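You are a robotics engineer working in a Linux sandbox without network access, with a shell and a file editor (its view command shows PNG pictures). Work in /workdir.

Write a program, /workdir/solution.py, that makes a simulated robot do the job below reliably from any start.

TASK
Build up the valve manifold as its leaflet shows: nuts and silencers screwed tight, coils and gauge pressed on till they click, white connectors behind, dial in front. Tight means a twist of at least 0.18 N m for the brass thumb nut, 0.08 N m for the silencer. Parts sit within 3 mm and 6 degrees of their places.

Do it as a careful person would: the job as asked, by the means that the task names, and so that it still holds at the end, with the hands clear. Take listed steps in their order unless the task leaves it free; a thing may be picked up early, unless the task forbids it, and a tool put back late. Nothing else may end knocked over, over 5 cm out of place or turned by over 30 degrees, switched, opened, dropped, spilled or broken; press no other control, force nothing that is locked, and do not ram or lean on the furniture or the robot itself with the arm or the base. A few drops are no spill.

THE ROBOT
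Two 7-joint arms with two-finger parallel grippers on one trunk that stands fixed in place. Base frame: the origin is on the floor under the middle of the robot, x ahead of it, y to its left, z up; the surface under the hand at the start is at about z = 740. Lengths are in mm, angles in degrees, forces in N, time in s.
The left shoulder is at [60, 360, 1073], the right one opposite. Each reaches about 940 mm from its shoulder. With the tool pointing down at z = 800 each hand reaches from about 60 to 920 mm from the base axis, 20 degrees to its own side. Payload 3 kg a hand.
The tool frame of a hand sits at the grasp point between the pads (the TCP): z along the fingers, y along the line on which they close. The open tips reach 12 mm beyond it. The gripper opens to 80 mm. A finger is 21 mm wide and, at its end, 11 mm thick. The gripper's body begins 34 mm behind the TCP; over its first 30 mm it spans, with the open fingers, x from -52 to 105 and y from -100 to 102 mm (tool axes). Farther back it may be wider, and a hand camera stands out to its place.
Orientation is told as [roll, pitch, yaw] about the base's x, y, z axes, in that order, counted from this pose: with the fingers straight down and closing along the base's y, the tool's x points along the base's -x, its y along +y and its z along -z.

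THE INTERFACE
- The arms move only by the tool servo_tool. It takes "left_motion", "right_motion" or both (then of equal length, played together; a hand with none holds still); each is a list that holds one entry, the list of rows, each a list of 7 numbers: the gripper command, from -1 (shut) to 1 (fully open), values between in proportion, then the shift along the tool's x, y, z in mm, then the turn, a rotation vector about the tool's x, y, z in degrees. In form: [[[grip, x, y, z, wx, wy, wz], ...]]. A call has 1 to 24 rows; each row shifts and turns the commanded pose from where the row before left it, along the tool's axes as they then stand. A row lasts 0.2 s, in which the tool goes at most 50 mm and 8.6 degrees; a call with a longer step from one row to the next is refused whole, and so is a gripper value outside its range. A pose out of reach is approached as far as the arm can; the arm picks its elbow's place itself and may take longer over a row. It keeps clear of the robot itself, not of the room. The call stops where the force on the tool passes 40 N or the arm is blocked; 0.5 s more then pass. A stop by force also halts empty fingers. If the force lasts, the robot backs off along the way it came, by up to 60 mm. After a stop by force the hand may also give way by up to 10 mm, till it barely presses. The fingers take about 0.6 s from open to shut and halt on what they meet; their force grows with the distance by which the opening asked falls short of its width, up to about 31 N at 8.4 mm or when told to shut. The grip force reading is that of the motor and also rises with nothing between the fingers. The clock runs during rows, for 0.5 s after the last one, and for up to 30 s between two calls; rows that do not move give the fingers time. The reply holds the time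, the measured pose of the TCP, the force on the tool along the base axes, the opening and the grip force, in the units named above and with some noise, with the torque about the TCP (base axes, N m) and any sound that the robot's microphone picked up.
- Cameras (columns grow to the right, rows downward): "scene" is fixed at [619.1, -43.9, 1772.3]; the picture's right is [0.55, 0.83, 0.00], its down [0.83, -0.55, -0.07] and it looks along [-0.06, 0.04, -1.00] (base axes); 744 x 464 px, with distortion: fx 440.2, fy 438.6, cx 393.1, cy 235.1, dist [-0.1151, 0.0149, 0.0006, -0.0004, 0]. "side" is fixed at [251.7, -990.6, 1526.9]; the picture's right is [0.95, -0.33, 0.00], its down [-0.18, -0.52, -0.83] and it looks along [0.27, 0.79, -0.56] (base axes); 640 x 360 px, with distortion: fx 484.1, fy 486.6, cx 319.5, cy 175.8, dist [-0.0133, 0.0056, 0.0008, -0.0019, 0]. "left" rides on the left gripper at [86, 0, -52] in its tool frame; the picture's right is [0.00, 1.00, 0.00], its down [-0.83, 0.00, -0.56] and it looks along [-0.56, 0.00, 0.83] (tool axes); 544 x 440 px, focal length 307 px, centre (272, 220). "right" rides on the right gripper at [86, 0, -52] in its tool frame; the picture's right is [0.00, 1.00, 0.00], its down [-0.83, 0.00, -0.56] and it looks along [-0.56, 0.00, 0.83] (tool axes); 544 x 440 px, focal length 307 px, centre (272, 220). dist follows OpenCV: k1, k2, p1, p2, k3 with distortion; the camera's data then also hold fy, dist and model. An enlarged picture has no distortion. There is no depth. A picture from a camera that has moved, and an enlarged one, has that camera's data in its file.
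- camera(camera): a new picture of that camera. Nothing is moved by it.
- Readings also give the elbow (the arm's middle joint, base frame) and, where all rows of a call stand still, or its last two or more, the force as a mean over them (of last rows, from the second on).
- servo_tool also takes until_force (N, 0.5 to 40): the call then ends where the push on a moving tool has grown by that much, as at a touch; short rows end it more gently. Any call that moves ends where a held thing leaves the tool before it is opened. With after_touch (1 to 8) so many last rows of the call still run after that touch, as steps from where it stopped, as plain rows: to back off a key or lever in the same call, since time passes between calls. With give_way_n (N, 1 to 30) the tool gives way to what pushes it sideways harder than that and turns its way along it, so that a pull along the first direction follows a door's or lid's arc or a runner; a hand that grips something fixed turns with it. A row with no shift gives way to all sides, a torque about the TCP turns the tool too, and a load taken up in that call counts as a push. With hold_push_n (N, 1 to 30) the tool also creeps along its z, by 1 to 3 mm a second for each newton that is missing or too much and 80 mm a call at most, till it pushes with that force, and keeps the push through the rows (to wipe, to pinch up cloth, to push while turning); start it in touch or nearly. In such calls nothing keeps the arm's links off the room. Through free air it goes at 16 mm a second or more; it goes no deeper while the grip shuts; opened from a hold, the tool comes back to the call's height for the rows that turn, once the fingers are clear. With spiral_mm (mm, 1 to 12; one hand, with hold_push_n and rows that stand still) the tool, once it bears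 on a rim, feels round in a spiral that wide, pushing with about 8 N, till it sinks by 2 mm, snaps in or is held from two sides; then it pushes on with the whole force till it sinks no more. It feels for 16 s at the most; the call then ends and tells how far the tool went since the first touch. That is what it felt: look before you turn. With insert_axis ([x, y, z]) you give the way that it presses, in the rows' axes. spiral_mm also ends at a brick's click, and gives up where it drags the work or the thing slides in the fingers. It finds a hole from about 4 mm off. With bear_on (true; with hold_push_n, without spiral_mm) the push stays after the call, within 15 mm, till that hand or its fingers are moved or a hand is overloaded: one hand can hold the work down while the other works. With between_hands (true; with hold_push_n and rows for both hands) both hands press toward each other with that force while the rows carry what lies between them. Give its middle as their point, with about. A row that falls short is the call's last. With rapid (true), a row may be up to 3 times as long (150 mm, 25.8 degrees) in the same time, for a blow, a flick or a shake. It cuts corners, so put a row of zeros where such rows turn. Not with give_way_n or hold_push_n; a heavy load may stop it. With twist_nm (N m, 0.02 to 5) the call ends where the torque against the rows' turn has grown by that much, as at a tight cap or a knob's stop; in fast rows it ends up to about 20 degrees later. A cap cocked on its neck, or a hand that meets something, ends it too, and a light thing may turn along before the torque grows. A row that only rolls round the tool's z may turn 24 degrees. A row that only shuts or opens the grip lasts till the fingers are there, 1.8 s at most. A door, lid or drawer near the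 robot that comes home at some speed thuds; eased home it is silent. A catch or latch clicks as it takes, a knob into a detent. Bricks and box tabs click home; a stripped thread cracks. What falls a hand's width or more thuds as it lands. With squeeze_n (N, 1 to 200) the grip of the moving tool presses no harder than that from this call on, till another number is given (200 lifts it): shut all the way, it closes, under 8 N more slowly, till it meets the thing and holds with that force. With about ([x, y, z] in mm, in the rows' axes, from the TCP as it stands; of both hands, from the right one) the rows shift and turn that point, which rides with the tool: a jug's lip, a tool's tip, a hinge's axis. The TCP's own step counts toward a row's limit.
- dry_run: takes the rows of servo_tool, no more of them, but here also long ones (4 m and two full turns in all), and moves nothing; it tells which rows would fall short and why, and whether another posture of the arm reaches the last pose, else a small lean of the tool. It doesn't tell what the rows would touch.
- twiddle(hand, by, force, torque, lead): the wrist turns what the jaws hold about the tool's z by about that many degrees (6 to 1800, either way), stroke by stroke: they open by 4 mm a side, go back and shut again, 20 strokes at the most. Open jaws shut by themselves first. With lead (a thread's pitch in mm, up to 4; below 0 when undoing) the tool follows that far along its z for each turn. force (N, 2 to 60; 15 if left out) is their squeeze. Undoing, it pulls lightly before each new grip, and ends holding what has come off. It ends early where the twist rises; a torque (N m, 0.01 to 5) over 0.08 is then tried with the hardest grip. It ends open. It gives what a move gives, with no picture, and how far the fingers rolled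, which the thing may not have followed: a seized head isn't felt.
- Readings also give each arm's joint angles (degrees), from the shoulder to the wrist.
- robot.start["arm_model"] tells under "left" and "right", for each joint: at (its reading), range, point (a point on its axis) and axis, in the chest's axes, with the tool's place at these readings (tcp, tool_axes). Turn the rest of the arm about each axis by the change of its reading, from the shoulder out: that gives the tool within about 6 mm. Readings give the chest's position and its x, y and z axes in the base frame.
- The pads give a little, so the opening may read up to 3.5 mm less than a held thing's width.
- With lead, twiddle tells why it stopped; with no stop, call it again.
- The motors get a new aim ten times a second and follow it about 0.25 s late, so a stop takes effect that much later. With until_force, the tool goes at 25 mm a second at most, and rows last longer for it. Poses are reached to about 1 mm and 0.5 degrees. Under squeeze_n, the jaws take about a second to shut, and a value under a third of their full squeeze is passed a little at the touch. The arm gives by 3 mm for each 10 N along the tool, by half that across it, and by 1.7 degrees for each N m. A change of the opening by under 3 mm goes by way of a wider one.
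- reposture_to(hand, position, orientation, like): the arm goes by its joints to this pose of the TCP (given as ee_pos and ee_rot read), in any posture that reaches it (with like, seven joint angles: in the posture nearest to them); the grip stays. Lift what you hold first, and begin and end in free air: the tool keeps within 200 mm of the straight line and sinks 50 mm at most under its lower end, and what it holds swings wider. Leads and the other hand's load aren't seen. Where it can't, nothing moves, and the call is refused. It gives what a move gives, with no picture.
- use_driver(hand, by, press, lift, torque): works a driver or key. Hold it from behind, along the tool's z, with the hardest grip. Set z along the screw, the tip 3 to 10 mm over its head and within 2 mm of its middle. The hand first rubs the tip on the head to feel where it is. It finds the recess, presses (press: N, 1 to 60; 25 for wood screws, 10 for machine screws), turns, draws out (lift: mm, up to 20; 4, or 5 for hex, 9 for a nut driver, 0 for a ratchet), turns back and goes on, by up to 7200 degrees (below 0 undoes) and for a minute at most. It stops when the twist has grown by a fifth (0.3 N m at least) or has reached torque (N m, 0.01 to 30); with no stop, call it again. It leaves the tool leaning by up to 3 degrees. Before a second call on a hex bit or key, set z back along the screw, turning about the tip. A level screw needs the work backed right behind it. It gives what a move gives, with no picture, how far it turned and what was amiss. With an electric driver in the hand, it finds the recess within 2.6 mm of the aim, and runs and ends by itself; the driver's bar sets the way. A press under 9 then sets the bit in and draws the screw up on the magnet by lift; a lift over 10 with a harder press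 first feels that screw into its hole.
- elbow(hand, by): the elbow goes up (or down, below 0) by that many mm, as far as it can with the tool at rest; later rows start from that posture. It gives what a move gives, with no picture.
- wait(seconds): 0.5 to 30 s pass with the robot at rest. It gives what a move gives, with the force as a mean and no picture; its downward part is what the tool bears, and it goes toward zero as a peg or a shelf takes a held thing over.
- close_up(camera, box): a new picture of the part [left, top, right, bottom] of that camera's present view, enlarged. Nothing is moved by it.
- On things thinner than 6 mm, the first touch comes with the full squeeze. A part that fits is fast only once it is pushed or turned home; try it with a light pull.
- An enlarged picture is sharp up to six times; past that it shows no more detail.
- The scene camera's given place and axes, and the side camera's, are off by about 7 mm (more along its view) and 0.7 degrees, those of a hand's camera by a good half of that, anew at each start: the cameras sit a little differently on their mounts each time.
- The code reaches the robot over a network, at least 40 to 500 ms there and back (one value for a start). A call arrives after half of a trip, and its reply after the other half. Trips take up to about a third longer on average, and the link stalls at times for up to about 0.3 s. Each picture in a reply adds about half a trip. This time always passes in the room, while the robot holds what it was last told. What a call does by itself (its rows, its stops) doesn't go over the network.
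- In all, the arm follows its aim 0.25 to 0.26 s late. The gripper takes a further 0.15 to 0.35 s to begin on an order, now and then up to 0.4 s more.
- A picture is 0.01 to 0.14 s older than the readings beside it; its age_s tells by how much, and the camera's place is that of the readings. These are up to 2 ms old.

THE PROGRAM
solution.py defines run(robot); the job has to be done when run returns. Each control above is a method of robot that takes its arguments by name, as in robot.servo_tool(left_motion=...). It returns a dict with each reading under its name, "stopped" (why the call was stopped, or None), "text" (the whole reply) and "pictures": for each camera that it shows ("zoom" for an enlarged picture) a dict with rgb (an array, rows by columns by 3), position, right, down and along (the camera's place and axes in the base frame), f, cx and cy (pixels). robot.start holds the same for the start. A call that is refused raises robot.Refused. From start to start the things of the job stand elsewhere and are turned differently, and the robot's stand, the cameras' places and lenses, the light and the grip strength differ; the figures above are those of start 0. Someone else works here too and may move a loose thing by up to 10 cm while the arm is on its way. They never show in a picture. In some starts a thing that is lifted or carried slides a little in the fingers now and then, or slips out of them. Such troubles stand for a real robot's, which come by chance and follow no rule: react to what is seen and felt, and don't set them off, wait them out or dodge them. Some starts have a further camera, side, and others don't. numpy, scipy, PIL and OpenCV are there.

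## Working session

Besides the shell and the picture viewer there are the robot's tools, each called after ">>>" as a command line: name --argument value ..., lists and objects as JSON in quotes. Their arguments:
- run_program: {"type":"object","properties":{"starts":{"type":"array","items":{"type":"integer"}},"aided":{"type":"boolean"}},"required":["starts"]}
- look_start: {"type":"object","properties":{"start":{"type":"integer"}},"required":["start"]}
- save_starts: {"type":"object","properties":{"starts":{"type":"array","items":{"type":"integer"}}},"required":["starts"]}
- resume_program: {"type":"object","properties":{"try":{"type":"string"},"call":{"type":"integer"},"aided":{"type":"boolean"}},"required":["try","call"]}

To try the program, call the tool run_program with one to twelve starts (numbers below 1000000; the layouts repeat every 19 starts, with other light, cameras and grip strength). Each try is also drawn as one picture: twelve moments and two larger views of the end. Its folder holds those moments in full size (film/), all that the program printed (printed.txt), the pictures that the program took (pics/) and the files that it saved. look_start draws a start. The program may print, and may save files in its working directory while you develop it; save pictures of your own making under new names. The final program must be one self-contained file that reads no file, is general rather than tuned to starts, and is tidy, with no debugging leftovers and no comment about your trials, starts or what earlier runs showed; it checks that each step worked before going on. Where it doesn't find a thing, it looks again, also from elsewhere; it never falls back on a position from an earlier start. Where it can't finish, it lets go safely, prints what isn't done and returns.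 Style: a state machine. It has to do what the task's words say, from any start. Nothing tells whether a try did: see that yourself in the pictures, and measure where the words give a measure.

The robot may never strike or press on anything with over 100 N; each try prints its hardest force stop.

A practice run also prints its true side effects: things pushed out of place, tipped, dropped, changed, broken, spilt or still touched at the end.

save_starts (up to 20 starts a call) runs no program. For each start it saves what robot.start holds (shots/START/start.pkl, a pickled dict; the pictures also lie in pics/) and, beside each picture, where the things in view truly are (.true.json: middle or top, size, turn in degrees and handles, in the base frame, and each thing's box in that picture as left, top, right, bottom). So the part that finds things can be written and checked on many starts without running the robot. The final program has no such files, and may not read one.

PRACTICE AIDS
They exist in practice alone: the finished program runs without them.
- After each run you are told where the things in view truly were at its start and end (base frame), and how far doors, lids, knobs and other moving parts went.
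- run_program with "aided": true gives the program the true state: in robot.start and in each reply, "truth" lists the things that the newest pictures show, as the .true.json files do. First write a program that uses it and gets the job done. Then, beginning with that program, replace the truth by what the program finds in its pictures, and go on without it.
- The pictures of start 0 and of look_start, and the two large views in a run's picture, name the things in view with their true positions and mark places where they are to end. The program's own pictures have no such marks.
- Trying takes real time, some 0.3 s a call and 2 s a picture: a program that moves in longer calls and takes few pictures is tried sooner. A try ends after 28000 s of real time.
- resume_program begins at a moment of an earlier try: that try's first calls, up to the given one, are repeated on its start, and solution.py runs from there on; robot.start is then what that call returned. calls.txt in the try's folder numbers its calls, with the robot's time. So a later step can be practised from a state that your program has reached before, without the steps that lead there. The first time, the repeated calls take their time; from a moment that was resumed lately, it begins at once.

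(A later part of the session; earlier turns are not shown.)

```bash
cd /workdir; cat dev/env.py dev/fake.py dev/m0.py dev/m4.py dev/m6.py dev/e5.py dev/showv.py truth.py
```

```text
import pickle,time,glob,json,os,sys
for f in sorted(glob.glob('/workdir/src/*.py')): exec(compile(open(f).read(),f,'exec'))
np.set_printoptions(precision=2,suppress=True,linewidth=200)
def unpack(d,lens):
    v=View.__new__(View); v.__dict__.update(d); v.lens=lens; v.maps={}; return v
def loadrun(path):
    d=pickle.load(open(path,'rb')); L={}
    for s,m in d['mounts'].items(): L[s]=Lens(); L[s].mount=m
    for k in ('survey','close','cal'): d[k]=[unpack(x,L[s]) for s,x in d.get(k,[])]
    d['lens']=L; return d
def draw(im,view,shape,pose,others=(),col=None,sc=1):
    e=Edges(shape,pose,view,others,1.2)
    if not e.count: return
    uv=(view.project(apply(pose,shape.points[e.index]))+.5)*sc-.5
    for (u,v),s in zip(uv,e.support()):
        cv2.circle(im,(int(u*16),int(v*16)),14,col or ((0,255,0) if s>.3 else (255,0,255)),-1,cv2.LINE_AA,4)
def crop(im,view,P,span,size=320,sc=1):
    u,v=view.project(P)*sc; r=span/2*view.scale(P)*sc; k=size/2/r
    return cv2.warpAffine(im,np.array([[k,0,size/2-u*k],[0,k,size/2-v*k]]),(size,size),flags=cv2.INTER_CUBIC)
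def shot(view,items,P,span,size=320,label='',others=()):
    sc=max(1,size/(span*view.scale(P))); im=cv2.resize(view.rgb,None,fx=sc,fy=sc,interpolation=cv2.INTER_CUBIC)
    for s,p in items: draw(im,view,s,p,others,sc=sc)
    im=crop(im,view,P,span,size,sc); cv2.putText(im,label,(3,13),0,.45,(255,255,0),1); return im
def sheet(ims,cols,f='/tmp/a.png'):
    ims=list(ims); ims+=[ims[0]*0]*(-len(ims)%cols)
    cv2.imwrite(f,np.vstack([np.hstack(ims[i:i+cols]) for i in range(0,len(ims),cols)])[:,:,::-1])
KIND={'valve gasket':'gasket','blanking block':'block','clamp bar':'bar','solenoid coil':'coil','brass thumb nut':'nut'}
def truepose(t):
    k=KIND.get(t['name'],t['name']); s=SHAPES[k]
    return k,shift(*t['centre'])@turn(z=t.get('yaw',-90)+90)@shift(*-s.centre)
class FakeHand(Hand):
    def __init__(s,side):
        s.side=side; s.outward=1 if side=='left' else -1; s.shoulder=vec(60,360*s.outward,1073)
HANDS=[FakeHand('right'),FakeHand('left')]
def scene0():
    sys.path.insert(0,'/workdir'); import truth
    sc=Scene(shift(610,2,772)); sc.rack=shift(780,-45,758); sc.leaflet=shift(830,2,740)@turn(y=18)
    for t in truth.truth(0):
        k,p=truepose(t); sc.parts.append(Part(k,p))
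    sc.parts.append(Part('gauge',shift(780,15,758))); return sc
import pickle,time
np.set_printoptions(precision=2,suppress=True,linewidth=200)
LOG=[]; VIEWS={}
def note(*a):
    LOG.append(' '.join(str(x) for x in a)); open('log.txt','w').write('\n'.join(LOG)+'\n')
def extra(h): return [l for l in h.text.split('\n') if l.strip() and not l.startswith(('left_','right_','chest','t:','left joints','right joints'))]
def keep(name,h,v,**kw):
    VIEWS[name]=(h.side,{k:x for k,x in v.__dict__.items() if k not in('lens','maps')},kw); return v
def pp(p): return f'{p[:3,3]} r{rotation_vector(p)}'
KIND={'valve gasket':'gasket','blanking block':'block','clamp bar':'bar','solenoid coil':'coil','brass thumb nut':'nut'}
def truepose(t):
    k=KIND.get(t['name'],t['name']); s=SHAPES[k]
    return k,shift(*t['centre'])@turn(z=t.get('yaw',-90)+90)@shift(*-s.centre)
park=lambda h: placed(tool_down(),vec(450,400*h.outward,1000))
def calibrate(robot):
    hands=[Hand(robot,s) for s in ('right','left')]
    hands[1].move(park(hands[1]))
    h=hands[0]; h.move(placed(tool_down(0,12),vec(540,-60,1000)))
    first=h.look()
    sc,frame=match_manifold(first,shift(630,0,TABLE_Z+MANIFOLD_HEIGHT),(130,200),np.arange(-20,20.1,1.5))
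    S=[]
    for h in hands:
        o=h.outward; T=frame[:3,3]
        h.lens.gain=colour_gain(h.look())
        for yaw,pitch,d,off in ((0,25,190,(0,85*o,0)),(0,10,190,(0,-85*o,0)),(0,20,150,(0,0,0)),(15*o,-15,125,(0,0,0)),(-90*o,10,160,(0,0,0)),(-150*o,0,150,(0,0,0))):
            p=h.facing(T+off,d,tool_down(yaw,pitch))
            if not h.reaches(p): note('noreach'); continue
            h.move(p); a=h.pose; h.play(h.still(2))
            v=h.look(T,150); sc,f=match_manifold(v,frame,(20,20),np.arange(-3,3.1,1)); P=port_pixels(v,f)
            note('cal',h.side,p[:3,3],'err',round(distance(a,p),2),round(distance(a,h.pose),2),len(P))
            if len(P)>=6: S.append((v,P))
        frame,err=adjust(S,frame); note(pp(frame),round(err,2))
        h.move(shift(z=80)@h.aim,park(h))
    return hands,frame
def save(hands,frame): pickle.dump(dict(frame=frame,mounts={h.side:h.lens.mount for h in hands},gains={h.side:h.lens.gain for h in hands},views=VIEWS),open('data.pkl','wb'))
def locate(h,k,P,orient,name):
    s=SHAPES[k]; c=apply(P,s.centre); V=[]
    for j,p in enumerate((h.facing(c,190,orient@turn(y=12)),placed(orient,c+vec(0,0,55)))):
        h.move(p); V.append(keep(f'{name}_{j}',h,h.look(c,2.4*s.radius+20)))
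    Q=refine(s,P,V,reach=4); note(name,'fit',pp(Q),'d',pp(inverse(P)@Q),agreement(s,Q,V)); VIEWS[f'{name}_1'][2].update(k=k,pose=Q); return Q
def pick(h,k,P,G,wide,name,beyond=0):
    s=SHAPES[k]; g=P@G
    h.move(g@shift(z=-35),grip=wide); h.move(g@shift(z=-6)); h.settle(g@shift(z=-6),.6)
    note(name,'touch',h.feel(g@shift(z=beyond),2.5,1.5),pp(inverse(g)@h.pose))
    h.set_grip(0); H=inverse(h.pose)@P; H[1,3]=0
    note(name,'grip',h.opening,h.squeeze,h.force,pp(inverse(g)@h.pose),extra(h))
    h.move(shift(z=90)@g,step=20); note(name,'lift',h.opening,h.squeeze,h.force,extra(h))
    v=h.look(apply(h.pose@H,s.centre),2.4*s.radius+20); Q=refine(s,v.tool@H,[v],reach=3); H2=inverse(v.tool)@Q; note(name,'inhand',pp(H),'->',pp(inverse(H)@H2),agreement(s,Q,[v])); keep(f'{name}_held',h,v,k=k,pose=Q)
    return H
def put(h,k,H,target,above,name,force=4,beyond=2):
    s=SHAPES[k]; goal=target@inverse(H); a=shift(z=above)@goal
    h.move(shift(z=90)@goal,a); e=pp(inverse(a)@h.pose); h.settle(a,.4); note(name,'pre',e,'settled',pp(inverse(a)@h.pose))
    keep(f'{name}_above',h,h.look(apply(h.pose@H,s.centre),2.4*s.radius+20),k=k,pose=h.pose@H)
    note(name,'insert',h.feel(shift(z=-beyond)@goal,force,1.5),pp(inverse(target)@h.pose@H),h.force,extra(h)[1:])
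    return goal
def check(h,k,target,name,frame):
    s=SHAPES[k]; c=apply(target,s.centre); h.move(shift(z=70)@h.pose,step=15); V=[]
    for j,p in enumerate((h.facing(c,150,tool_down(0,0)),h.facing(c,150,tool_down(-70*h.outward,-10)))):
        h.move(placed(p,(*p[:2,3],max(p[2,3],870))),grip=80); V.append(keep(f'{name}_placed{j}',h,h.look(c,2.4*s.radius+30)))
    Q=refine(s,target,V,reach=4); note(name,'PLACED',pp(inverse(frame)@Q),agreement(s,Q,V))
    for j in (0,1): VIEWS[f'{name}_placed{j}'][2].update(k=k,pose=Q)
    h.move(placed(tool_down(),(*h.aim[:2,3],920)))
def state(hands,frame,name):
    pickle.dump(dict(frame=frame,hands=[(h.lens.mount,h.lens.gain,h.aim,h.grip,h.shoulder) for h in hands]),open(f'state_{name}.pkl','wb')); note('STATE',name,hands[0].robot.n)
class Count:
    def __init__(s,r): s.r=r; s.n=0; s.start=r.start; s.Refused=r.Refused
    def __getattr__(s,a):
        def f(**k): s.n+=1; return getattr(s.r,a)(**k)
        return f
def travel(h,p,**k):
    z=875
    h.move(placed(h.aim,(*h.aim[:2,3],max(z,h.aim[2,3]))),placed(p,(*p[:2,3],max(z,p[2,3]))),p,**k)
def run(robot):
    robot=Count(robot)
    hands,frame=calibrate(robot); R,L=hands; F=frame
    sc=Scene(frame); sc.rack=shift(780,-45,758); sc.leaflet=shift(830,2,740)@turn(y=18)
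    for t in {tuple(t['centre']):t for t in robot.start['truth']}.values(): sc.parts.append(Part(*truepose(t)))
    sc.parts.append(Part('gauge',shift(780,15,758)))
    seats=[('gasket',shift(0,y,0),4,11) for y in STATIONS]+[(k,shift(0,y,2),2,9) for k,y in zip(('blue valve','yellow valve','block','red valve'),STATIONS)]+[('bar',shift(-16,0,26),0,21)]+[('nut',shift(-16,y,34),0,13) for y in (86,-86)]+[('coil',shift(14,y,26),6,21) for y in (54,18,-54)]+[('gauge',shift(8,127,0),0,16),('silencer',shift(12,-124,0),0,13),('silencer',shift(12,-170,0),0,13)]
    last=None
    try:
      for i,(k,S,drop,above) in enumerate(seats):
        p=[q for q in sc.parts if q.kind==k and q.seat is None][0]; s=p.shape; n=f'{i}{k[:4]}'
        pl=best_plan(sc,hands,p,[F@S],drop); h=pl.hand
        if last not in (None,h): travel(last,park(last))
        last=h; V=[]
        a=placed(tool_down(0,-5),p.centre+vec(-25,40*h.outward,140))
        for j,q in enumerate((a,shift(z=65)@pl.pick)):
            travel(h,q,grip=80 if j==0 else max(50,pl.grasp.opening)) if j==0 else h.move(shift(z=50)@q,q,grip=max(50,pl.grasp.opening))
            V.append(keep(f'{n}_{j}',h,h.look(p.centre,2.4*s.radius+20)))
        P=refine(s,p.pose,V,sc.things(p),reach=4)
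        if k in ('nut','silencer'): P=placed(p.pose,P[:3,3])
        note(n,'fit d',pp(inverse(p.pose)@P),agreement(s,P,V)); VIEWS[f'{n}_1'][2].update(k=k,pose=P)
        if k!='gasket': P=placed(turn(z=heading(P[:3,0])),P[:3,3])
        p.pose=P; pl=best_plan(sc,[h],p,[F@S],drop); g=pl.pick
        note(n,h.side,'cost',round(pl.cost,1),'G',pp(pl.grasp.pose),pl.grasp.width)
        h.move(g@shift(z=-45),g@shift(z=-8),grip=pl.grasp.opening,step=15)
        note(n,'touch',h.feel(g@shift(z=1 if k=='gasket' else 0),2.5,1.5),pp(inverse(g)@h.pose))
        h.set_grip(0); H=inverse(h.pose)@pl.start; H[1,3]-=apply(H,s.centre)[1]
        note(n,'grip',h.opening,h.squeeze,h.force,extra(h))
        h.move(shift(z=25)@g,step=6); h.move(shift(z=90)@g,step=20); h.play(h.still(4)); note(n,'lift',h.opening,h.squeeze,h.force,extra(h))
        v=h.look(apply(h.pose@H,s.centre),2.4*s.radius+20); Q=refine(s,v.tool@H,[v],reach=4); H2=inverse(v.tool)@Q; note(n,'inhand',pp(inverse(H)@H2),agreement(s,Q,[v])); keep(f'{n}_held',h,v,k=k,pose=Q)
        if k in('bar','gauge','silencer','nut'):
            o=hands[h is R]; c=apply(h.pose@H,s.centre)
            q=o.facing(c,230,turn(z=-90*o.outward)@tool_down(0,-42))
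            if k!='bar' and o.reaches(q) and (c[1]-F[1,3])*h.outward<220:
                try: travel(o,shift(y=60*o.outward)@q); keep(f'{n}_side',o,o.look(c,70),k=k,pose=h.pose@H)
                except Trouble as e: note(e)
                o.move(park(o))
        if k=='bar': H=H2
        T=pl.target; goal=T@inverse(H); a=shift(z=above)@goal
        travel(h,a); h.settle(a,.6)
        keep(f'{n}_above',h,h.look(apply(h.pose@H,s.centre),2.4*s.radius+20),k=k,pose=h.pose@H)
        note(n,'insert',h.feel(shift(z=-1.5)@goal,4,1.5),pp(inverse(T)@h.pose@H),h.force,extra(h)[1:])
        state(hands,frame,n)
        if k in('coil','gauge'):
            h.aim=h.pose.copy(); note(n,'press',h.feel(shift(z=-10)@goal,22,1),pp(inverse(T)@h.pose@H),h.force,extra(h))
        if k in('nut','silencer'):
            for j in range(4):
                r=robot.twiddle(hand=h.side,by=1800,lead=1.0,torque=0.25 if k=='nut' else .12); h.read(r); note(n,'twiddle',r['t'],pp(inverse(T)@h.pose@H),h.opening,extra(h))
                if r['stopped'] or 'twist' in r['text']: break
            h.aim=h.pose.copy(); h.grip=pl.grasp.width+8
        else: h.set_grip(pl.grasp.width+3); note(n,'open',h.opening,h.force,extra(h))
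        c=apply(T,s.centre); h.move(shift(z=30)@h.aim,step=8); V=[]
        for j,q in enumerate((h.facing(c,190,tool_down(0,0)),h.facing(c,190,tool_down(-70*h.outward,-10)))):
            travel(h,placed(q,(*q[:2,3],max(q[2,3],875))),**(dict(grip=80) if j else {})); V.append(keep(f'{n}_placed{j}',h,h.look(c,2.4*s.radius+30)))
        Q=refine(s,T,V,sc.things(p),reach=4); note(n,'PLACED',pp(inverse(F@S)@Q),agreement(s,Q,V))
        for j in (0,1): VIEWS[f'{n}_placed{j}'][2].update(k=k,pose=Q)
        p.pose=T; p.seat=1
    finally: save(hands,frame)
import base64
def travel(h,p,**k):
    z=875
    h.move(placed(h.aim,(*h.aim[:2,3],max(z,h.aim[2,3]))),placed(p,(*p[:2,3],max(z,p[2,3]))),p,**k)
def roll(h,by,step,**o):
    n=math.ceil(abs(by)/step); a=h.aim
    h.play([[h.grip/40-1,0,0,0,0,0,by/n]]*n,**o)
    if not h.stopped: h.aim=a@turn(z=by)
def yawof(h): return h.lean_and_roll(h.pose)[1]
def height(h,k,T,n):
    v=keep(n,h,h.look(apply(T,SHAPES[k].centre),70)); best=None
    for z in (0,3,6):
        Q=refine(SHAPES[k],shift(z=z)@T,[v],reach=2.5,stiffness=[3,3,.001,3,3,3]); a=agreement(SHAPES[k],Q,[v])[0]
        if best is None or a>best[0]: best=a,Q
    VIEWS[n][2].update(k=k,pose=best[1]); return round(best[1][2,3]-T[2,3],2),round(best[0],2)
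def screw(h,k,T,n,width,tcp,hi,lo,stop_at,strokes=14):
    z=6.7; total=0
    for i in range(strokes):
        h.set_grip(width+6); 
        roll(h,yawof(h)-hi,22)
        z,a=height(h,k,T,f'{n}_s{i}')
        note(n,'stroke',i,'total',round(total),'z',z,a,'t',[l for l in h.text.split('\n') if l.startswith('t:')])
        if z<stop_at: return False
        h.settle(placed(tool_down(hi),T[:3,3]+(0,0,tcp+z-.4)),.5,2)
        h.set_grip(0,squeeze_n=12); y0=yawof(h)
        roll(h,hi-lo,20,twist_nm=.08); total+=y0-yawof(h); note('   ',round(y0-yawof(h)),h.opening,h.squeeze,h.force,h.torque,extra(h))
        if h.stopped and 'torque' in h.stopped or h.stopped and 'twist' in h.stopped: return True
def tighten(h,n,goal):
    h.set_grip(0,squeeze_n=200); note(n,'hard',h.squeeze,h.torque)
    for i in range(14):
        roll(h,5,2.5); h.play(h.still(2)); note(n,'tight',round(yawof(h),1),h.torque,h.force,extra(h))
        if abs(h.torque[2])>goal: break
def run(robot):
    robot=Count(robot); hands,frame=calibrate(robot); R,L=hands; F=frame
    sc=Scene(frame); sc.rack=shift(780,-45,758); sc.leaflet=shift(830,2,740)@turn(y=18)
    for k,c,y in (('yellow valve',(797,-227,740),21),('nut',(647,-240,740),0),('coil',(675,-149,740),6),('coil',(706,-211,740),19),('coil',(726,-256,740),-13),('silencer',(780,-45,762),0),('silencer',(780,-97,762),0),('gauge',(780,15,758),0)): sc.parts.append(Part(k,shift(*c)@turn(z=y)))
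    seats={5:('yellow valve',shift(0,18,0),2,9),11:('coil',shift(14,18,24),6,21),14:('gauge',shift(8,127,0),0,16),15:('silencer',shift(12,-170,0),0,13),10:('nut',shift(-16,-86,34),0,13)}
    last=None
    try:
      for i,(k,S,drop,above) in seats.items():
        p=[q for q in sc.parts if q.kind==k and q.seat is None][0]; s=p.shape; n=f'{i}{k[:4]}'
        pl=best_plan(sc,hands,p,[F@S],drop); h=pl.hand
        if last not in (None,h): travel(last,park(last))
        last=h; V=[]
        a=placed(tool_down(0,-8),p.centre+vec(-35,30*h.outward,140))
        for j,q in enumerate((a,shift(z=65)@pl.pick)):
            travel(h,q,grip=80 if j==0 else max(50,pl.grasp.opening)) if j==0 else h.move(shift(z=50)@q,q,grip=max(50,pl.grasp.opening))
            V.append(keep(f'{n}_{j}',h,h.look(p.centre,2.4*s.radius+20)))
        P=refine(s,p.pose,V,sc.things(p),reach=4)
        if k in ('nut','silencer'): P=placed(p.pose,P[:3,3])
        note(n,'fit d',pp(inverse(p.pose)@P),agreement(s,P,V)); VIEWS[f'{n}_1'][2].update(k=k,pose=P)
        if k!='gasket': P=placed(turn(z=heading(P[:3,0])),P[:3,3])
        p.pose=P; pl=best_plan(sc,[h],p,[F@S],drop); g=pl.pick
        note(n,h.side,'cost',round(pl.cost,1),'G',pp(pl.grasp.pose),pl.grasp.width)
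        h.move(g@shift(z=-45),g@shift(z=-8),grip=pl.grasp.opening,step=15)
        note(n,'touch',h.feel(g@shift(z=1 if k=='gasket' else 0),2.5,1.5),pp(inverse(g)@h.pose))
        h.set_grip(0,squeeze_n=200); H=inverse(h.pose)@pl.start; H[1,3]-=apply(H,s.centre)[1]*(k!='coil')
        note(n,'grip',h.opening,h.squeeze,h.force,extra(h))
        h.move(shift(z=25)@g,step=6); h.move(shift(z=90)@g,step=20); h.play(h.still(4)); note(n,'lift',h.opening,h.squeeze,h.force,extra(h))
        v=h.look(apply(h.pose@H,s.centre),2.4*s.radius+20); Q=refine(s,v.tool@H,[v],reach=4); H2=inverse(v.tool)@Q; note(n,'inhand',pp(inverse(H)@H2),agreement(s,Q,[v])); keep(f'{n}_held',h,v,k=k,pose=Q)
        if i in(11,14,15):
            o=hands[h is R]; h0=h.aim; travel(h,placed(tool_down(90*h.outward),vec(600,60*h.outward,880))); c=apply(h.pose@H,s.centre)
            q=o.facing(c,230,turn(z=-90*o.outward)@tool_down(0,-52))
            try: travel(o,shift(y=60*o.outward)@q); keep(f'{n}_side',o,o.look(c,70),k=k,pose=h.pose@H)
            except Trouble as e: note(e)
            o.move(park(o))
        T=pl.target; goal=T@inverse(H); a=shift(z=above)@goal
        travel(h,a); h.settle(a,.6)
        keep(f'{n}_above',h,h.look(apply(h.pose@H,s.centre),2.4*s.radius+20),k=k,pose=h.pose@H)
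        note(n,'insert',h.feel(shift(z=-1.5)@goal,4,1.5),pp(inverse(T)@h.pose@H),h.force,extra(h)[1:])
        state(hands,frame,n)
        if k in('coil','gauge'):
            note(n,'press',h.feel(shift(z=-10)@goal,22,1),pp(inverse(T)@h.pose@H),h.force,extra(h))
            keep(f'{n}_pressed',h,h.look(apply(h.pose@H,s.centre),2.4*s.radius+20),k=k,pose=T)
        h.stopped=None
        if k=='nut':
            if screw(h,k,F@S,'n2',26,18,205,-85,-6,16): tighten(h,'n2',.25)
            h.set_grip(34)
        elif k=='silencer':
            if screw(h,k,F@S,n,22,36,205,-85,-8): tighten(h,n,.12)
            h.set_grip(30)
        else: h.set_grip(pl.grasp.width+3); note(n,'open',h.opening,h.force,extra(h))
        c=apply(T,s.centre); h.move(shift(z=30)@h.aim,step=8); V=[]
        for j,q in enumerate((h.facing(c,190,tool_down(0,0)),h.facing(c,190,tool_down(-70*h.outward,-10)))):
            travel(h,placed(q,(*q[:2,3],max(q[2,3],875))),**(dict(grip=80) if j else {})); V.append(keep(f'{n}_placed{j}',h,h.look(c,2.4*s.radius+30)))
        Q=refine(s,T,V,sc.things(p),reach=4); note(n,'PLACED',pp(inverse(F@S)@Q),agreement(s,Q,V))
        for j in (0,1): VIEWS[f'{n}_placed{j}'][2].update(k=k,pose=Q)
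        p.pose=T; p.seat=1
    finally: save(hands,frame)
import pickle,time
np.set_printoptions(precision=2,suppress=True,linewidth=200)
def run(robot):
    t0=time.time()
    hands=[Hand(robot,s) for s in ('right','left')]
    park=lambda h: placed(tool_down(),vec(430,400*h.outward,1020))
    hands[1].move(park(hands[1]))
    h=hands[0]; h.move(placed(tool_down(0,12),vec(540,-60,1000)))
    first=h.look()
    sc,frame=match_manifold(first,shift(630,0,TABLE_Z+MANIFOLD_HEIGHT),(130,200),np.arange(-20,20.1,1.5))
    things=list({tuple(t['centre']):t for t in robot.start['truth']}.values())
    sil=[t for t in things if t['name']=='silencer']; g=max(sil,key=lambda t:t['centre'][1])['centre']
    things=sorted(things+[dict(name='gauge',centre=[g[0],g[1]+55,785])],key=lambda t:t['centre'][1])
    S=[]; survey=[]; close=[]
    for h in hands:
        o=h.outward; T=frame[:3,3]
        for yaw,pitch,d,off in ((0,8,190,(0,80*o,0)),(0,8,190,(0,-80*o,0)),(15*o,-18,150,(0,0,0)),(-90*o,12,170,(0,0,0)),(-150*o,0,170,(0,0,0))):
            p=h.facing(T+off,d,tool_down(yaw,pitch))
            if not h.reaches(p): print('noreach',h.side,yaw,pitch)
            try: h.move(p)
            except Trouble as e: print(e,[l for l in h.text.split('\n') if not l.startswith(('left_','right_','chest','t:','left joints','right joints'))])
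            v=h.look(T,150); sc,f=match_manifold(v,frame,(20,20),np.arange(-3,3.1,1)); P=port_pixels(v,f)
            if len(P)>=6: S.append((v,P))
            else: print('few',len(P),sc)
        frame,err=adjust(S,frame); print(frame[:3,3],round(heading(frame[:3,0]),2),round(err,2),end=' ')
        T=frame[:3,3]
        for x,y,pitch in ((0,80,10),(100,80,0),(110,240,0),(0,240,10)):
            p=placed(tool_down(0,pitch),vec(T[0]+x,T[1]+y*o,990))
            while not h.reaches(p): p=shift(-10)@p
            try: h.move(p)
            except Trouble as e: print(e,[l for l in h.text.split('\n') if not l.startswith(('left_','right_','chest','t:','left joints','right joints'))])
            survey.append((h.side,h.look()))
        for t in things:
            c=vec(*t['centre'])
            if (c[1]-T[1]>-30)!=(o>0): continue
            for pitch,dx in ((0,0),(0,-20),(-10,-30),(-15,-50),(-20,-70),(-25,-90)):
                p=placed(tool_down(0,pitch),vec(c[0]+dx,c[1],860))
                if h.reaches(p): break
            h.move(p); close.append((h.side,h.look(c,200 if t['name']=='clamp bar' else 110)))
        h.move(park(h))
    pack=lambda s,v: (s,{k:x for k,x in v.__dict__.items() if k!='lens'})
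    pickle.dump(dict(frame=frame,mounts={h.side:h.lens.mount for h in hands},first=pack('right',first),survey=[pack(*x) for x in survey],things=things,close=[pack(*x) for x in close],cal=[pack('right' if v.lens is hands[0].lens else 'left',v) for v,_ in S]),open('data.pkl','wb'))
    print('real',time.time()-t0)
exec(open('/workdir/dev/env.py').read())
d=pickle.load(open(sys.argv[1]+'/data.pkl','rb')); L={}
for s,m in d['mounts'].items(): L[s]=Lens(); L[s].mount=m; L[s].gain=d['gains'][s]
import re
pat=sys.argv[2] if len(sys.argv)>2 else '.'; size=int(sys.argv[3]) if len(sys.argv)>3 else 400
ims=[]
for n,(s,x,kw) in d['views'].items():
    if not re.search(pat,n): continue
    v=unpack(x,L[s]); im=v.rgb.copy()
    if 'pose' in kw: draw(im,v,SHAPES[kw['k']],kw['pose'])
    im=cv2.resize(im[::-1,::-1],(size,int(size*440/544)),interpolation=cv2.INTER_AREA); cv2.putText(im,n,(3,14),0,.5,(255,255,0),1); ims.append(im)
sheet(ims,int(sys.argv[4]) if len(sys.argv)>4 else 4)
import json,glob
def truth(i):
    out={}
    for f in sorted(glob.glob(f'shots/{i}/pics/*.true.json')):
        for t in json.load(open(f))['things']:
            out[(t['name'],tuple(t['centre']) if 'centre' in t else 0)]=t
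    return sorted(out.values(),key=lambda t:t['name'])
if __name__=='__main__':
    for i in range(19):
        print('---',i)
        for t in truth(i):
            ex={k:v for k,v in t.items() if k not in('name','centre','size','yaw','tilt','foot_top_z','box')}
            print(t['name'][:14],[int(v) for v in t['centre']],int(t['yaw']),t['tilt'] or '', ex or '',end=' | ')
        print()
```

View /workdir/start0/pics/000_scene.png

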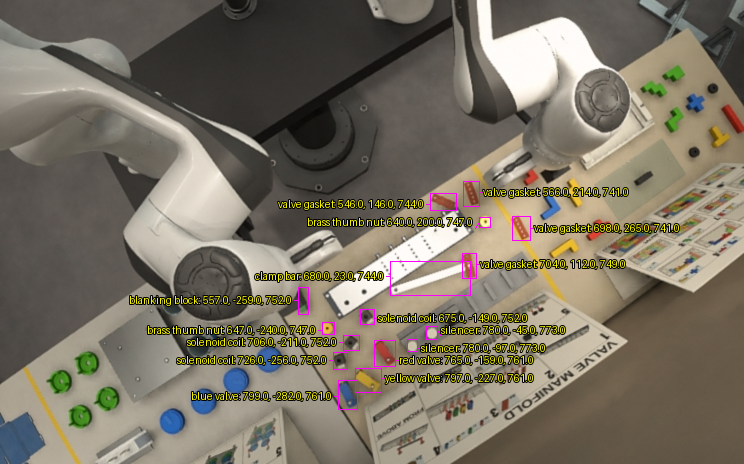

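```bash
cd /workdir; python truth.py | sed 's/valve gasket/G/g; s/brass thumb nu/N/g; s/solenoid coil/C/g; s/blanking block/B/g; s/ valve//g; s/silencer/S/g; s/clamp bar/bar/g; s/  */ /g' | cut -c1-700
```

```text
--- 0
B [557, -259, 752] -101 | blue [799, -282, 761] -97 | N [640, 200, 747] -79 | N [647, -240, 747] 33 | bar [680, 23, 744] 75 | red [765, -159, 761] -88 | S [780, -45, 773] 0 | S [780, -97, 773] 0 | C [675, -149, 752] -84 | C [706, -211, 752] -71 | C [726, -256, 752] -103 | G [546, 146, 744] -58 6 | G [698, 265, 741] 84 | G [566, 214, 741] 75 | G [704, 112, 749] 69 | yellow [797, -227, 761] -69 | 
--- 1
B [541, -85, 752] -147 | blue [786, -262, 761] -99 | N [570, 200, 747] 63 | N [605, -264, 747] -15 | bar [699, 17, 744] -92 | red [775, -165, 761] -92 | S [780, -45, 773] 0 | S [776, -134, 758] 67 44 | C [703, -146, 752] -85 | C [674, -199, 752] -96 | C [656, -260, 752] -77 | G [536, 88, 741] -37 | G [715, 249, 741] 101 | G [687, 160, 741] 45 | G [703, -68, 749] -128 | yellow [775, -210, 761] -86 | 
--- 2
B [766, -351, 752] 62 | blue [775, -282, 761] -2 | N [627, 242, 747] 83 | N [549, -233, 747] -6 | bar [719, 113, 744] 89 | red [781, -156, 761] -89 | S [780, -45, 773] 0 | S [780, -97, 773] 0 | C [677, -77, 752] -106 | C [688, -182, 752] -84 | C [721, -263, 752] 141 | G [669, -9, 741] -153 | G [553, 36, 741] 8 | G [693, 144, 746] 50 10 | G [543, -144, 741] 10 | yellow [783, -210, 761] 111 | 
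--- 3
B [707, -32, 752] 20 | blue [782, -268, 761] -61 | N [554, 82, 747] -23 | N [611, -264, 747] 28 | bar [709, 209, 744] 89 | red [785, -156, 761] -90 | S [780, -45, 773] 0 | S [780, -97, 773] 0 | C [671, -122, 752] 89 | C [714, -169, 752] -120 | C [691, -263, 752] -104 | G [721, 205, 748] 20 21 | G [711, 49, 741] -38 | G [543, -124, 741] 7 | G [666, 80, 744] -151 8 | yellow [785, -208, 761] -103 | 
--- 4
B [561, -104, 752] 177 | blue [769, -259, 761] -52 | N [552, 146, 747] 76 | N [630, -260, 747] -10 | bar [702, 105, 744] -92 | red [699, -67, 761] -82 | S [781, -53, 773] -2 | S [780, -105, 773] -2 | C [687, -120, 752] -140 | C [665, -170, 752] -92 | C [708, -270, 752] -93 | G [727, 92, 748] 104 5 | G [746, 164, 743] 179 13 | G [685, 267, 741] -134 | G [759, 74, 750] -60 29 | yellow [758, -207, 761] -89 | 
--- 5
B [683, -118, 752] 109 | blue [802, -375, 761] -87 | N [627, 116, 747] 28 | N [651, -318, 748] 79 3 | bar [689, 84, 744] 96 | red [779, -281, 761] 60 | S [780, -145, 773] 0 | S [820, -232, 751] 163 90 | C [686, -249, 752] -82 | C [714, -294, 752] 106 | C [600, -326, 752] -69 | G [702, 48, 749] 83 16 | G [630, 180, 741] -10 | G [818, 33, 744] -171 13 | G [719, 91, 745] -29 10 | yellow [675, -185, 761] -91 | 
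--- 6
B [626, 229, 752] -83 | blue [828, -318, 761] -89 | N [660, 177, 747] 27 | N [632, -305, 747] -172 | bar [746, 49, 744] 99 | red [835, -206, 761] -90 | S [830, -95, 773] 0 | S [830, -147, 773] 0 | C [756, -190, 752] -70 | C [747, -239, 752] 48 | C [737, -328, 752] -108 | G [729, 62, 748] -134 15 | G [740, 184, 741] 71 | G [589, -62, 741] 132 | G [742, -107, 741] -166 | yellow [831, -265, 761] -92 | 
--- 7
B [542, -181, 752] -52 | blue [770, -370, 761] -46 | N [591, 78, 748] -54 3 | N [609, -373, 747] -18 | bar [666, -34, 744] -89 | red [764, -260, 761] -85 | S [780, -145, 773] 0 | S [780, -197, 773] 0 | C [688, -216, 752] -119 | C [698, -305, 752] -80 | C [687, -361, 752] -65 | G [731, -37, 744] 36 6 | G [696, -142, 746] -124 9 | G [698, 36, 746] -52 9 | G [679, 132, 741] -97 | yellow [765, -305, 761] -88 | 
--- 8
B [691, -83, 752] 38 | blue [768, -274, 761] 140 | N [570, 205, 747] 13 | N [571, -252, 747] -31 | bar [678, 58, 744] -97 | red [771, -141, 761] -96 | S [784, -39, 773] 1 | S [785, -91, 773] 1 | C [681, -152, 752] -84 | C [690, -199, 752] -68 | C [667, -263, 752] -101 | G [808, 227, 751] -29 28 | G [698, 243, 741] 28 | G [584, 288, 741] 175 | G [696, 133, 749] -92 | yellow [775, -209, 761] -90 | 
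--- 9
B [673, 148, 752] 10 | blue [788, -379, 761] -94 | N [719, 85, 747] -13 | N [642, -329, 747] 135 | bar [693, -52, 744] -97 | red [795, -218, 761] -101 | S [793, -115, 773] 0 | S [793, -167, 773] 0 | C [693, -219, 752] -103 | C [697, -298, 752] -101 | C [780, -266, 752] -68 | G [582, 134, 741] -89 | G [714, 21, 749] -53 16 | G [549, -123, 741] -34 | G [725, -145, 741] 15 | yellow [763, -318, 761] -105 | 
--- 10
B [565, 287, 752] 156 | blue [793, -220, 761] -90 | N [617, 269, 747] -2 | N [646, -219, 747] 18 | bar [677, 238, 744] 93 | red [795, -106, 761] -91 | S [788, 8, 773] 3 | S [791, -44, 773] 3 | C [684, -95, 752] -69 | C [695, -143, 752] -82 | C [708, -197, 752] 135 | G [682, 236, 749] 91 | G [684, 301, 749] -39 17 | G [790, 204, 750] 59 12 | G [714, 69, 741] -17 | yellow [766, -146, 761] -89 | 
--- 11
B [754, 7, 752] 22 | blue [840, -203, 761] -79 | N [696, 231, 747] 18 | N [618, -188, 747] 13 | bar [746, 160, 744] -90 | red [733, -53, 761] -98 | S [843, 30, 773] 1 | S [844, -22, 773] 1 | C [771, -97, 752] -88 | C [846, -97, 752] -73 | C [718, -117, 752] -104 | G [607, 339, 741] 154 | G [740, 176, 749] 84 | G [760, 151, 748] 103 13 | G [680, 316, 741] 136 | yellow [817, -141, 761] -91 | 
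--- 12
B [556, -143, 752] 1 | blue [754, -364, 761] -66 | N [625, 155, 747] -23 | N [577, -331, 747] 110 | bar [679, 75, 744] -83 | red [759, -257, 761] -86 | S [763, -145, 773] 0 | S [763, -197, 773] 0 | C [671, -228, 752] -97 | C [670, -274, 752] -65 | C [673, -337, 752] 131 | G [741, 67, 753] -156 | G [657, 107, 747] 109 12 | G [542, -54, 741] 38 | G [799, 10, 745] -7 14 | yellow [795, -303, 761] -110 | 
--- 13
B [852, -358, 752] 62 | blue [769, -309, 761] -95 | N [584, 202, 747] -150 | N [585, -299, 747] -101 | bar [546, 18, 744] 90 | red [798, -222, 761] -92 | S [791, -92, 773] 1 | S [791, -144, 773] 1 | C [676, -109, 752] -118 | C [645, -306, 752] -82 | C [668, -259, 752] -83 | G [559, 136, 741] -68 | G [686, 102, 741] -115 | G [799, 27, 753] 63 | G [720, -16, 741] 23 | yellow [767, -266, 761] -82 | 
--- 14
B [707, 211, 752] -17 | blue [823, -320, 761] -99 | N [744, 110, 747] -19 | N [649, -266, 748] -169 4 | bar [595, 161, 746] 96 | red [839, -193, 761] -88 | S [830, -95, 773] 0 | S [830, -147, 773] 0 | C [745, -153, 752] -4 | C [725, -236, 752] -58 | C [753, -283, 752] -92 | G [849, 61, 752] 123 17 | G [708, 93, 741] -1 | G [653, 217, 741] -170 | G [606, 156, 741] -92 | yellow [813, -260, 761] -84 | 
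--- 15
B [591, -52, 752] 40 | blue [842, -364, 761] -97 | N [611, 146, 747] -7 | N [621, -367, 747] 130 | bar [747, -7, 744] -84 | red [731, -143, 761] -96 | S [829, -143, 773] 1 | S [830, -195, 773] 1 | C [744, -231, 752] 140 | C [688, -334, 752] -72 | C [688, -388, 752] -87 | G [797, 106, 749] 5 39 | G [613, 79, 741] 89 | G [772, 159, 741] 48 | G [677, 178, 741] -26 | yellow [826, -312, 761] -105 | 
--- 16
B [670, -7, 752] -148 | blue [798, -267, 761] 34 | N [618, 230, 747] 29 | N [623, -255, 747] -142 | bar [544, -15, 744] 94 | red [789, -161, 761] -86 | S [780, -45, 773] 0 | S [780, -97, 773] 0 | C [677, -162, 752] -95 | C [677, -202, 752] -94 | C [725, -221, 752] -81 | G [697, 243, 741] 87 | G [559, 97, 748] -16 3 | G [578, 280, 741] 88 | G [703, -80, 741] 100 | yellow [797, -205, 761] -82 | 
--- 17
B [558, 139, 752] 90 | blue [765, -380, 761] -93 | N [614, 90, 747] 13 | N [574, -330, 747] 112 | bar [683, 70, 746] -75 | red [777, -223, 761] -104 | S [788, -117, 773] 1 | S [789, -169, 773] 1 | C [687, -174, 752] -73 | C [663, -286, 752] 9 | C [667, -351, 752] -164 | G [680, -49, 741] 97 | G [688, 93, 741] -21 | G [629, 152, 741] -136 | G [769, 150, 753] 119 | yellow [789, -333, 761] -75 | 
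--- 18
B [554, 129, 752] 176 | blue [795, -245, 761] -93 | N [639, 217, 747] 4 | N [630, -240, 747] 2 | bar [696, 128, 744] -89 | red [785, -143, 761] -100 | S [787, -32, 773] -1 | S [786, -84, 773] -1 | C [662, -115, 752] 23 | C [711, -89, 752] -99 | C [689, -173, 752] -114 | G [743, 272, 741] -52 | G [812, 100, 753] -177 | G [708, 132, 748] 75 14 | G [602, 281, 741] 161 | yellow [761, -191, 761] -91 | 
```

```bash
cd /workdir; python dev/showv.py runs/020_start38 '11coil|14gaug|15sile_(0|1|held|side|placed|above)' 380 5; cat runs/020_start38/log.txt | cut -c1-220 | head -60
```

```text
cal right [633.36 -78.75 876.05] err 1.31 0.24 12
cal right [605.57  91.25 879.07] err 1.03 0.14 12
cal right [634.05   6.25 839.1 ] err 0.56 0.1 12
cal right [609.74   5.78 825.59] err 1.01 0.14 12
cal right [608.    16.15 851.72] err 1.02 0.1 12
cal right [606.67   7.02 843.96] err 0.85 0.0 12
[610.07   1.93 772.26] r[0.   0.   0.01] 0.08
cal left [635.42  86.93 876.31] err 1.11 0.1 12
cal left [607.63 -83.07 879.32] err 0.74 0.14 12
cal left [636.12   1.93 839.35] err 1.33 0.14 12
cal left [611.81   2.4  825.85] err 0.64 0.1 12
cal left [610.07  -7.97 851.97] err 1.22 0.14 12
cal left [608.74   1.16 844.22] err 1.22 0.1 12
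[610.04   1.93 772.02] r[0. 0. 0.] 0.07
5yell fit d [ 1.52 -0.17 -1.89] r[-0.95 -1.04  0.18] (0.5366722871413984, 1.0)
5yell right cost 1.9 G [-12.21   0.    28.77] r[  0.  172.5   0. ] 20
5yell touch False [-0.97  1.11  0.91] r[-0.03  0.2  -0.21]
5yell grip 19.1 30.3 [-0.7  0.   0.5] []
5yell lift 19.1 30.0 [-0.1  0.8 -0.7] []
5yell inhand [0.64 0.02 0.69] r[ 0.39 -0.89  0.01] (0.5103537186574029, 0.6013986013986014)
5yell insert True [ 1.25  0.41 -1.51] r[-0.1  -0.   -0.23] [-0.2 -1.1  0.4] []
STATE 5yell 66
5yell open 23.2 [ 0.2 -0.3 -0.3] []
5yell PLACED [-0.05  0.51  0.28] r[-1.91 -0.03  0.43] (0.5061361427591459, 1.0)
11coil fit d [-2.79 -0.19 -1.89] r[0.39 0.69 0.12] (0.5007512572783273, 1.0)
11coil right cost 0.1 G [ 4.  0. 19.] r[  0. 180.   0.] 22
11coil touch False [ 1.79 -0.56 -0.79] r[-0.2   0.1  -0.18]
11coil grip 21.2 30.2 [-0.4 -0.1 -0.8] []
11coil lift 21.2 30.1 [-0.1 -0.3  0.3] []
11coil inhand [ 0.61 -0.66  0.9 ] r[ 0.19  0.02 -0.09] (0.5737832343725857, 0.7692307692307693)
11coil insert True [ 0.14  0.76 17.28] r[-0.2  -0.2  -0.18] [ 0.2 -0.3  1.4] []
STATE 11coil 98
11coil press False [ 1.66  0.81 -1.51] r[0.   0.   0.42] [-5.5 -4.6 15.3] []
11coil open 25.2 [-0.1 -0.2 -0.5] []
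11coil PLACED [0.44 1.13 0.22] r[-3.24  0.58  0.3 ] (0.5462315436275503, 1.0)
14gaug fit d [-0.1   0.67  2.  ] r[ 1.65  1.79 -0.03] (0.4696091401697615, 1.0)
14gaug left cost 0.8 G [-6.  0. 38.] r[  0. 180.   0.] 40
14gaug touch False [ 0.3  -0.07  0.3 ] r[-0.1  0.1 -0. ]
14gaug grip 38.2 29.9 [-0.2  0.1 -0.3] []
14gaug lift 38.2 30.4 [ 0.3 -0.2  0.9] []
14gaug inhand [ 1.5  -0.44  0.54] r[-0.59 -0.6   1.37] (0.5569840317351515, 0.7346938775510204)
14gaug insert True [-0.46 -0.34  1.  ] r[-0.1  -0.1   0.19] [0.9 0.9 1.2] []
STATE 14gaug 135
14gaug press False [ 0.17 -0.04  0.05] r[-0.1  -0.6   0.19] [-2.4  2.7 21. ] ['heard: snap']
14gaug open 43.1 [0.  0.  0.9] []
14gaug PLACED [0.86 1.28 0.83] r[ 2.21 -0.81  1.51] (0.5038315978569353, 1.0)
15sile fit d [-0.6   0.95  1.4 ] r[0. 0. 0.] (0.2286099398744801, 1.0)
15sile right cost 0.1 G [-0.  0. 28.] r[  0. 180.   0.] 21.4
15sile touch False [ 0.92 -0.33 -0.1 ] r[-0.2 -0.2  0.4]
15sile grip 20.7 29.6 [-1.  -0.2  0.2] []
15sile lift 20.7 29.6 [-0.7 -0.3  0.6] []
15sile inhand [-3.1   0.32  0.33] r[ 0.87  0.18 -0.22] (0.24184093111081922, 0.6463414634146342)
15sile insert True [-0.47  0.13  6.49] r[ 0.1 -0.  -0.1] [-0.5 -1.   0.5] []
STATE 15sile 169
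15sile stroke 0 total 0 z 3.7 0.11 t ['t: 331.8']
    290 21.5 10.3 [ 0.6  2.9 -3.9] [ 0.   -0.01  0.  ] []
15sile stroke 1 total 290 z 3.18 0.1 t ['t: 345.5']
    290 21.1 10.8 [0.2 1.2 0.5] [-0.03 -0.02 -0.04] []
15sile stroke 2 total 580 z 1.79 0.12 t ['t: 359.0']
    290 21.5 10.2 [-0.4  0.1 -0.3] [-0.03  0.04 -0.01] []
```

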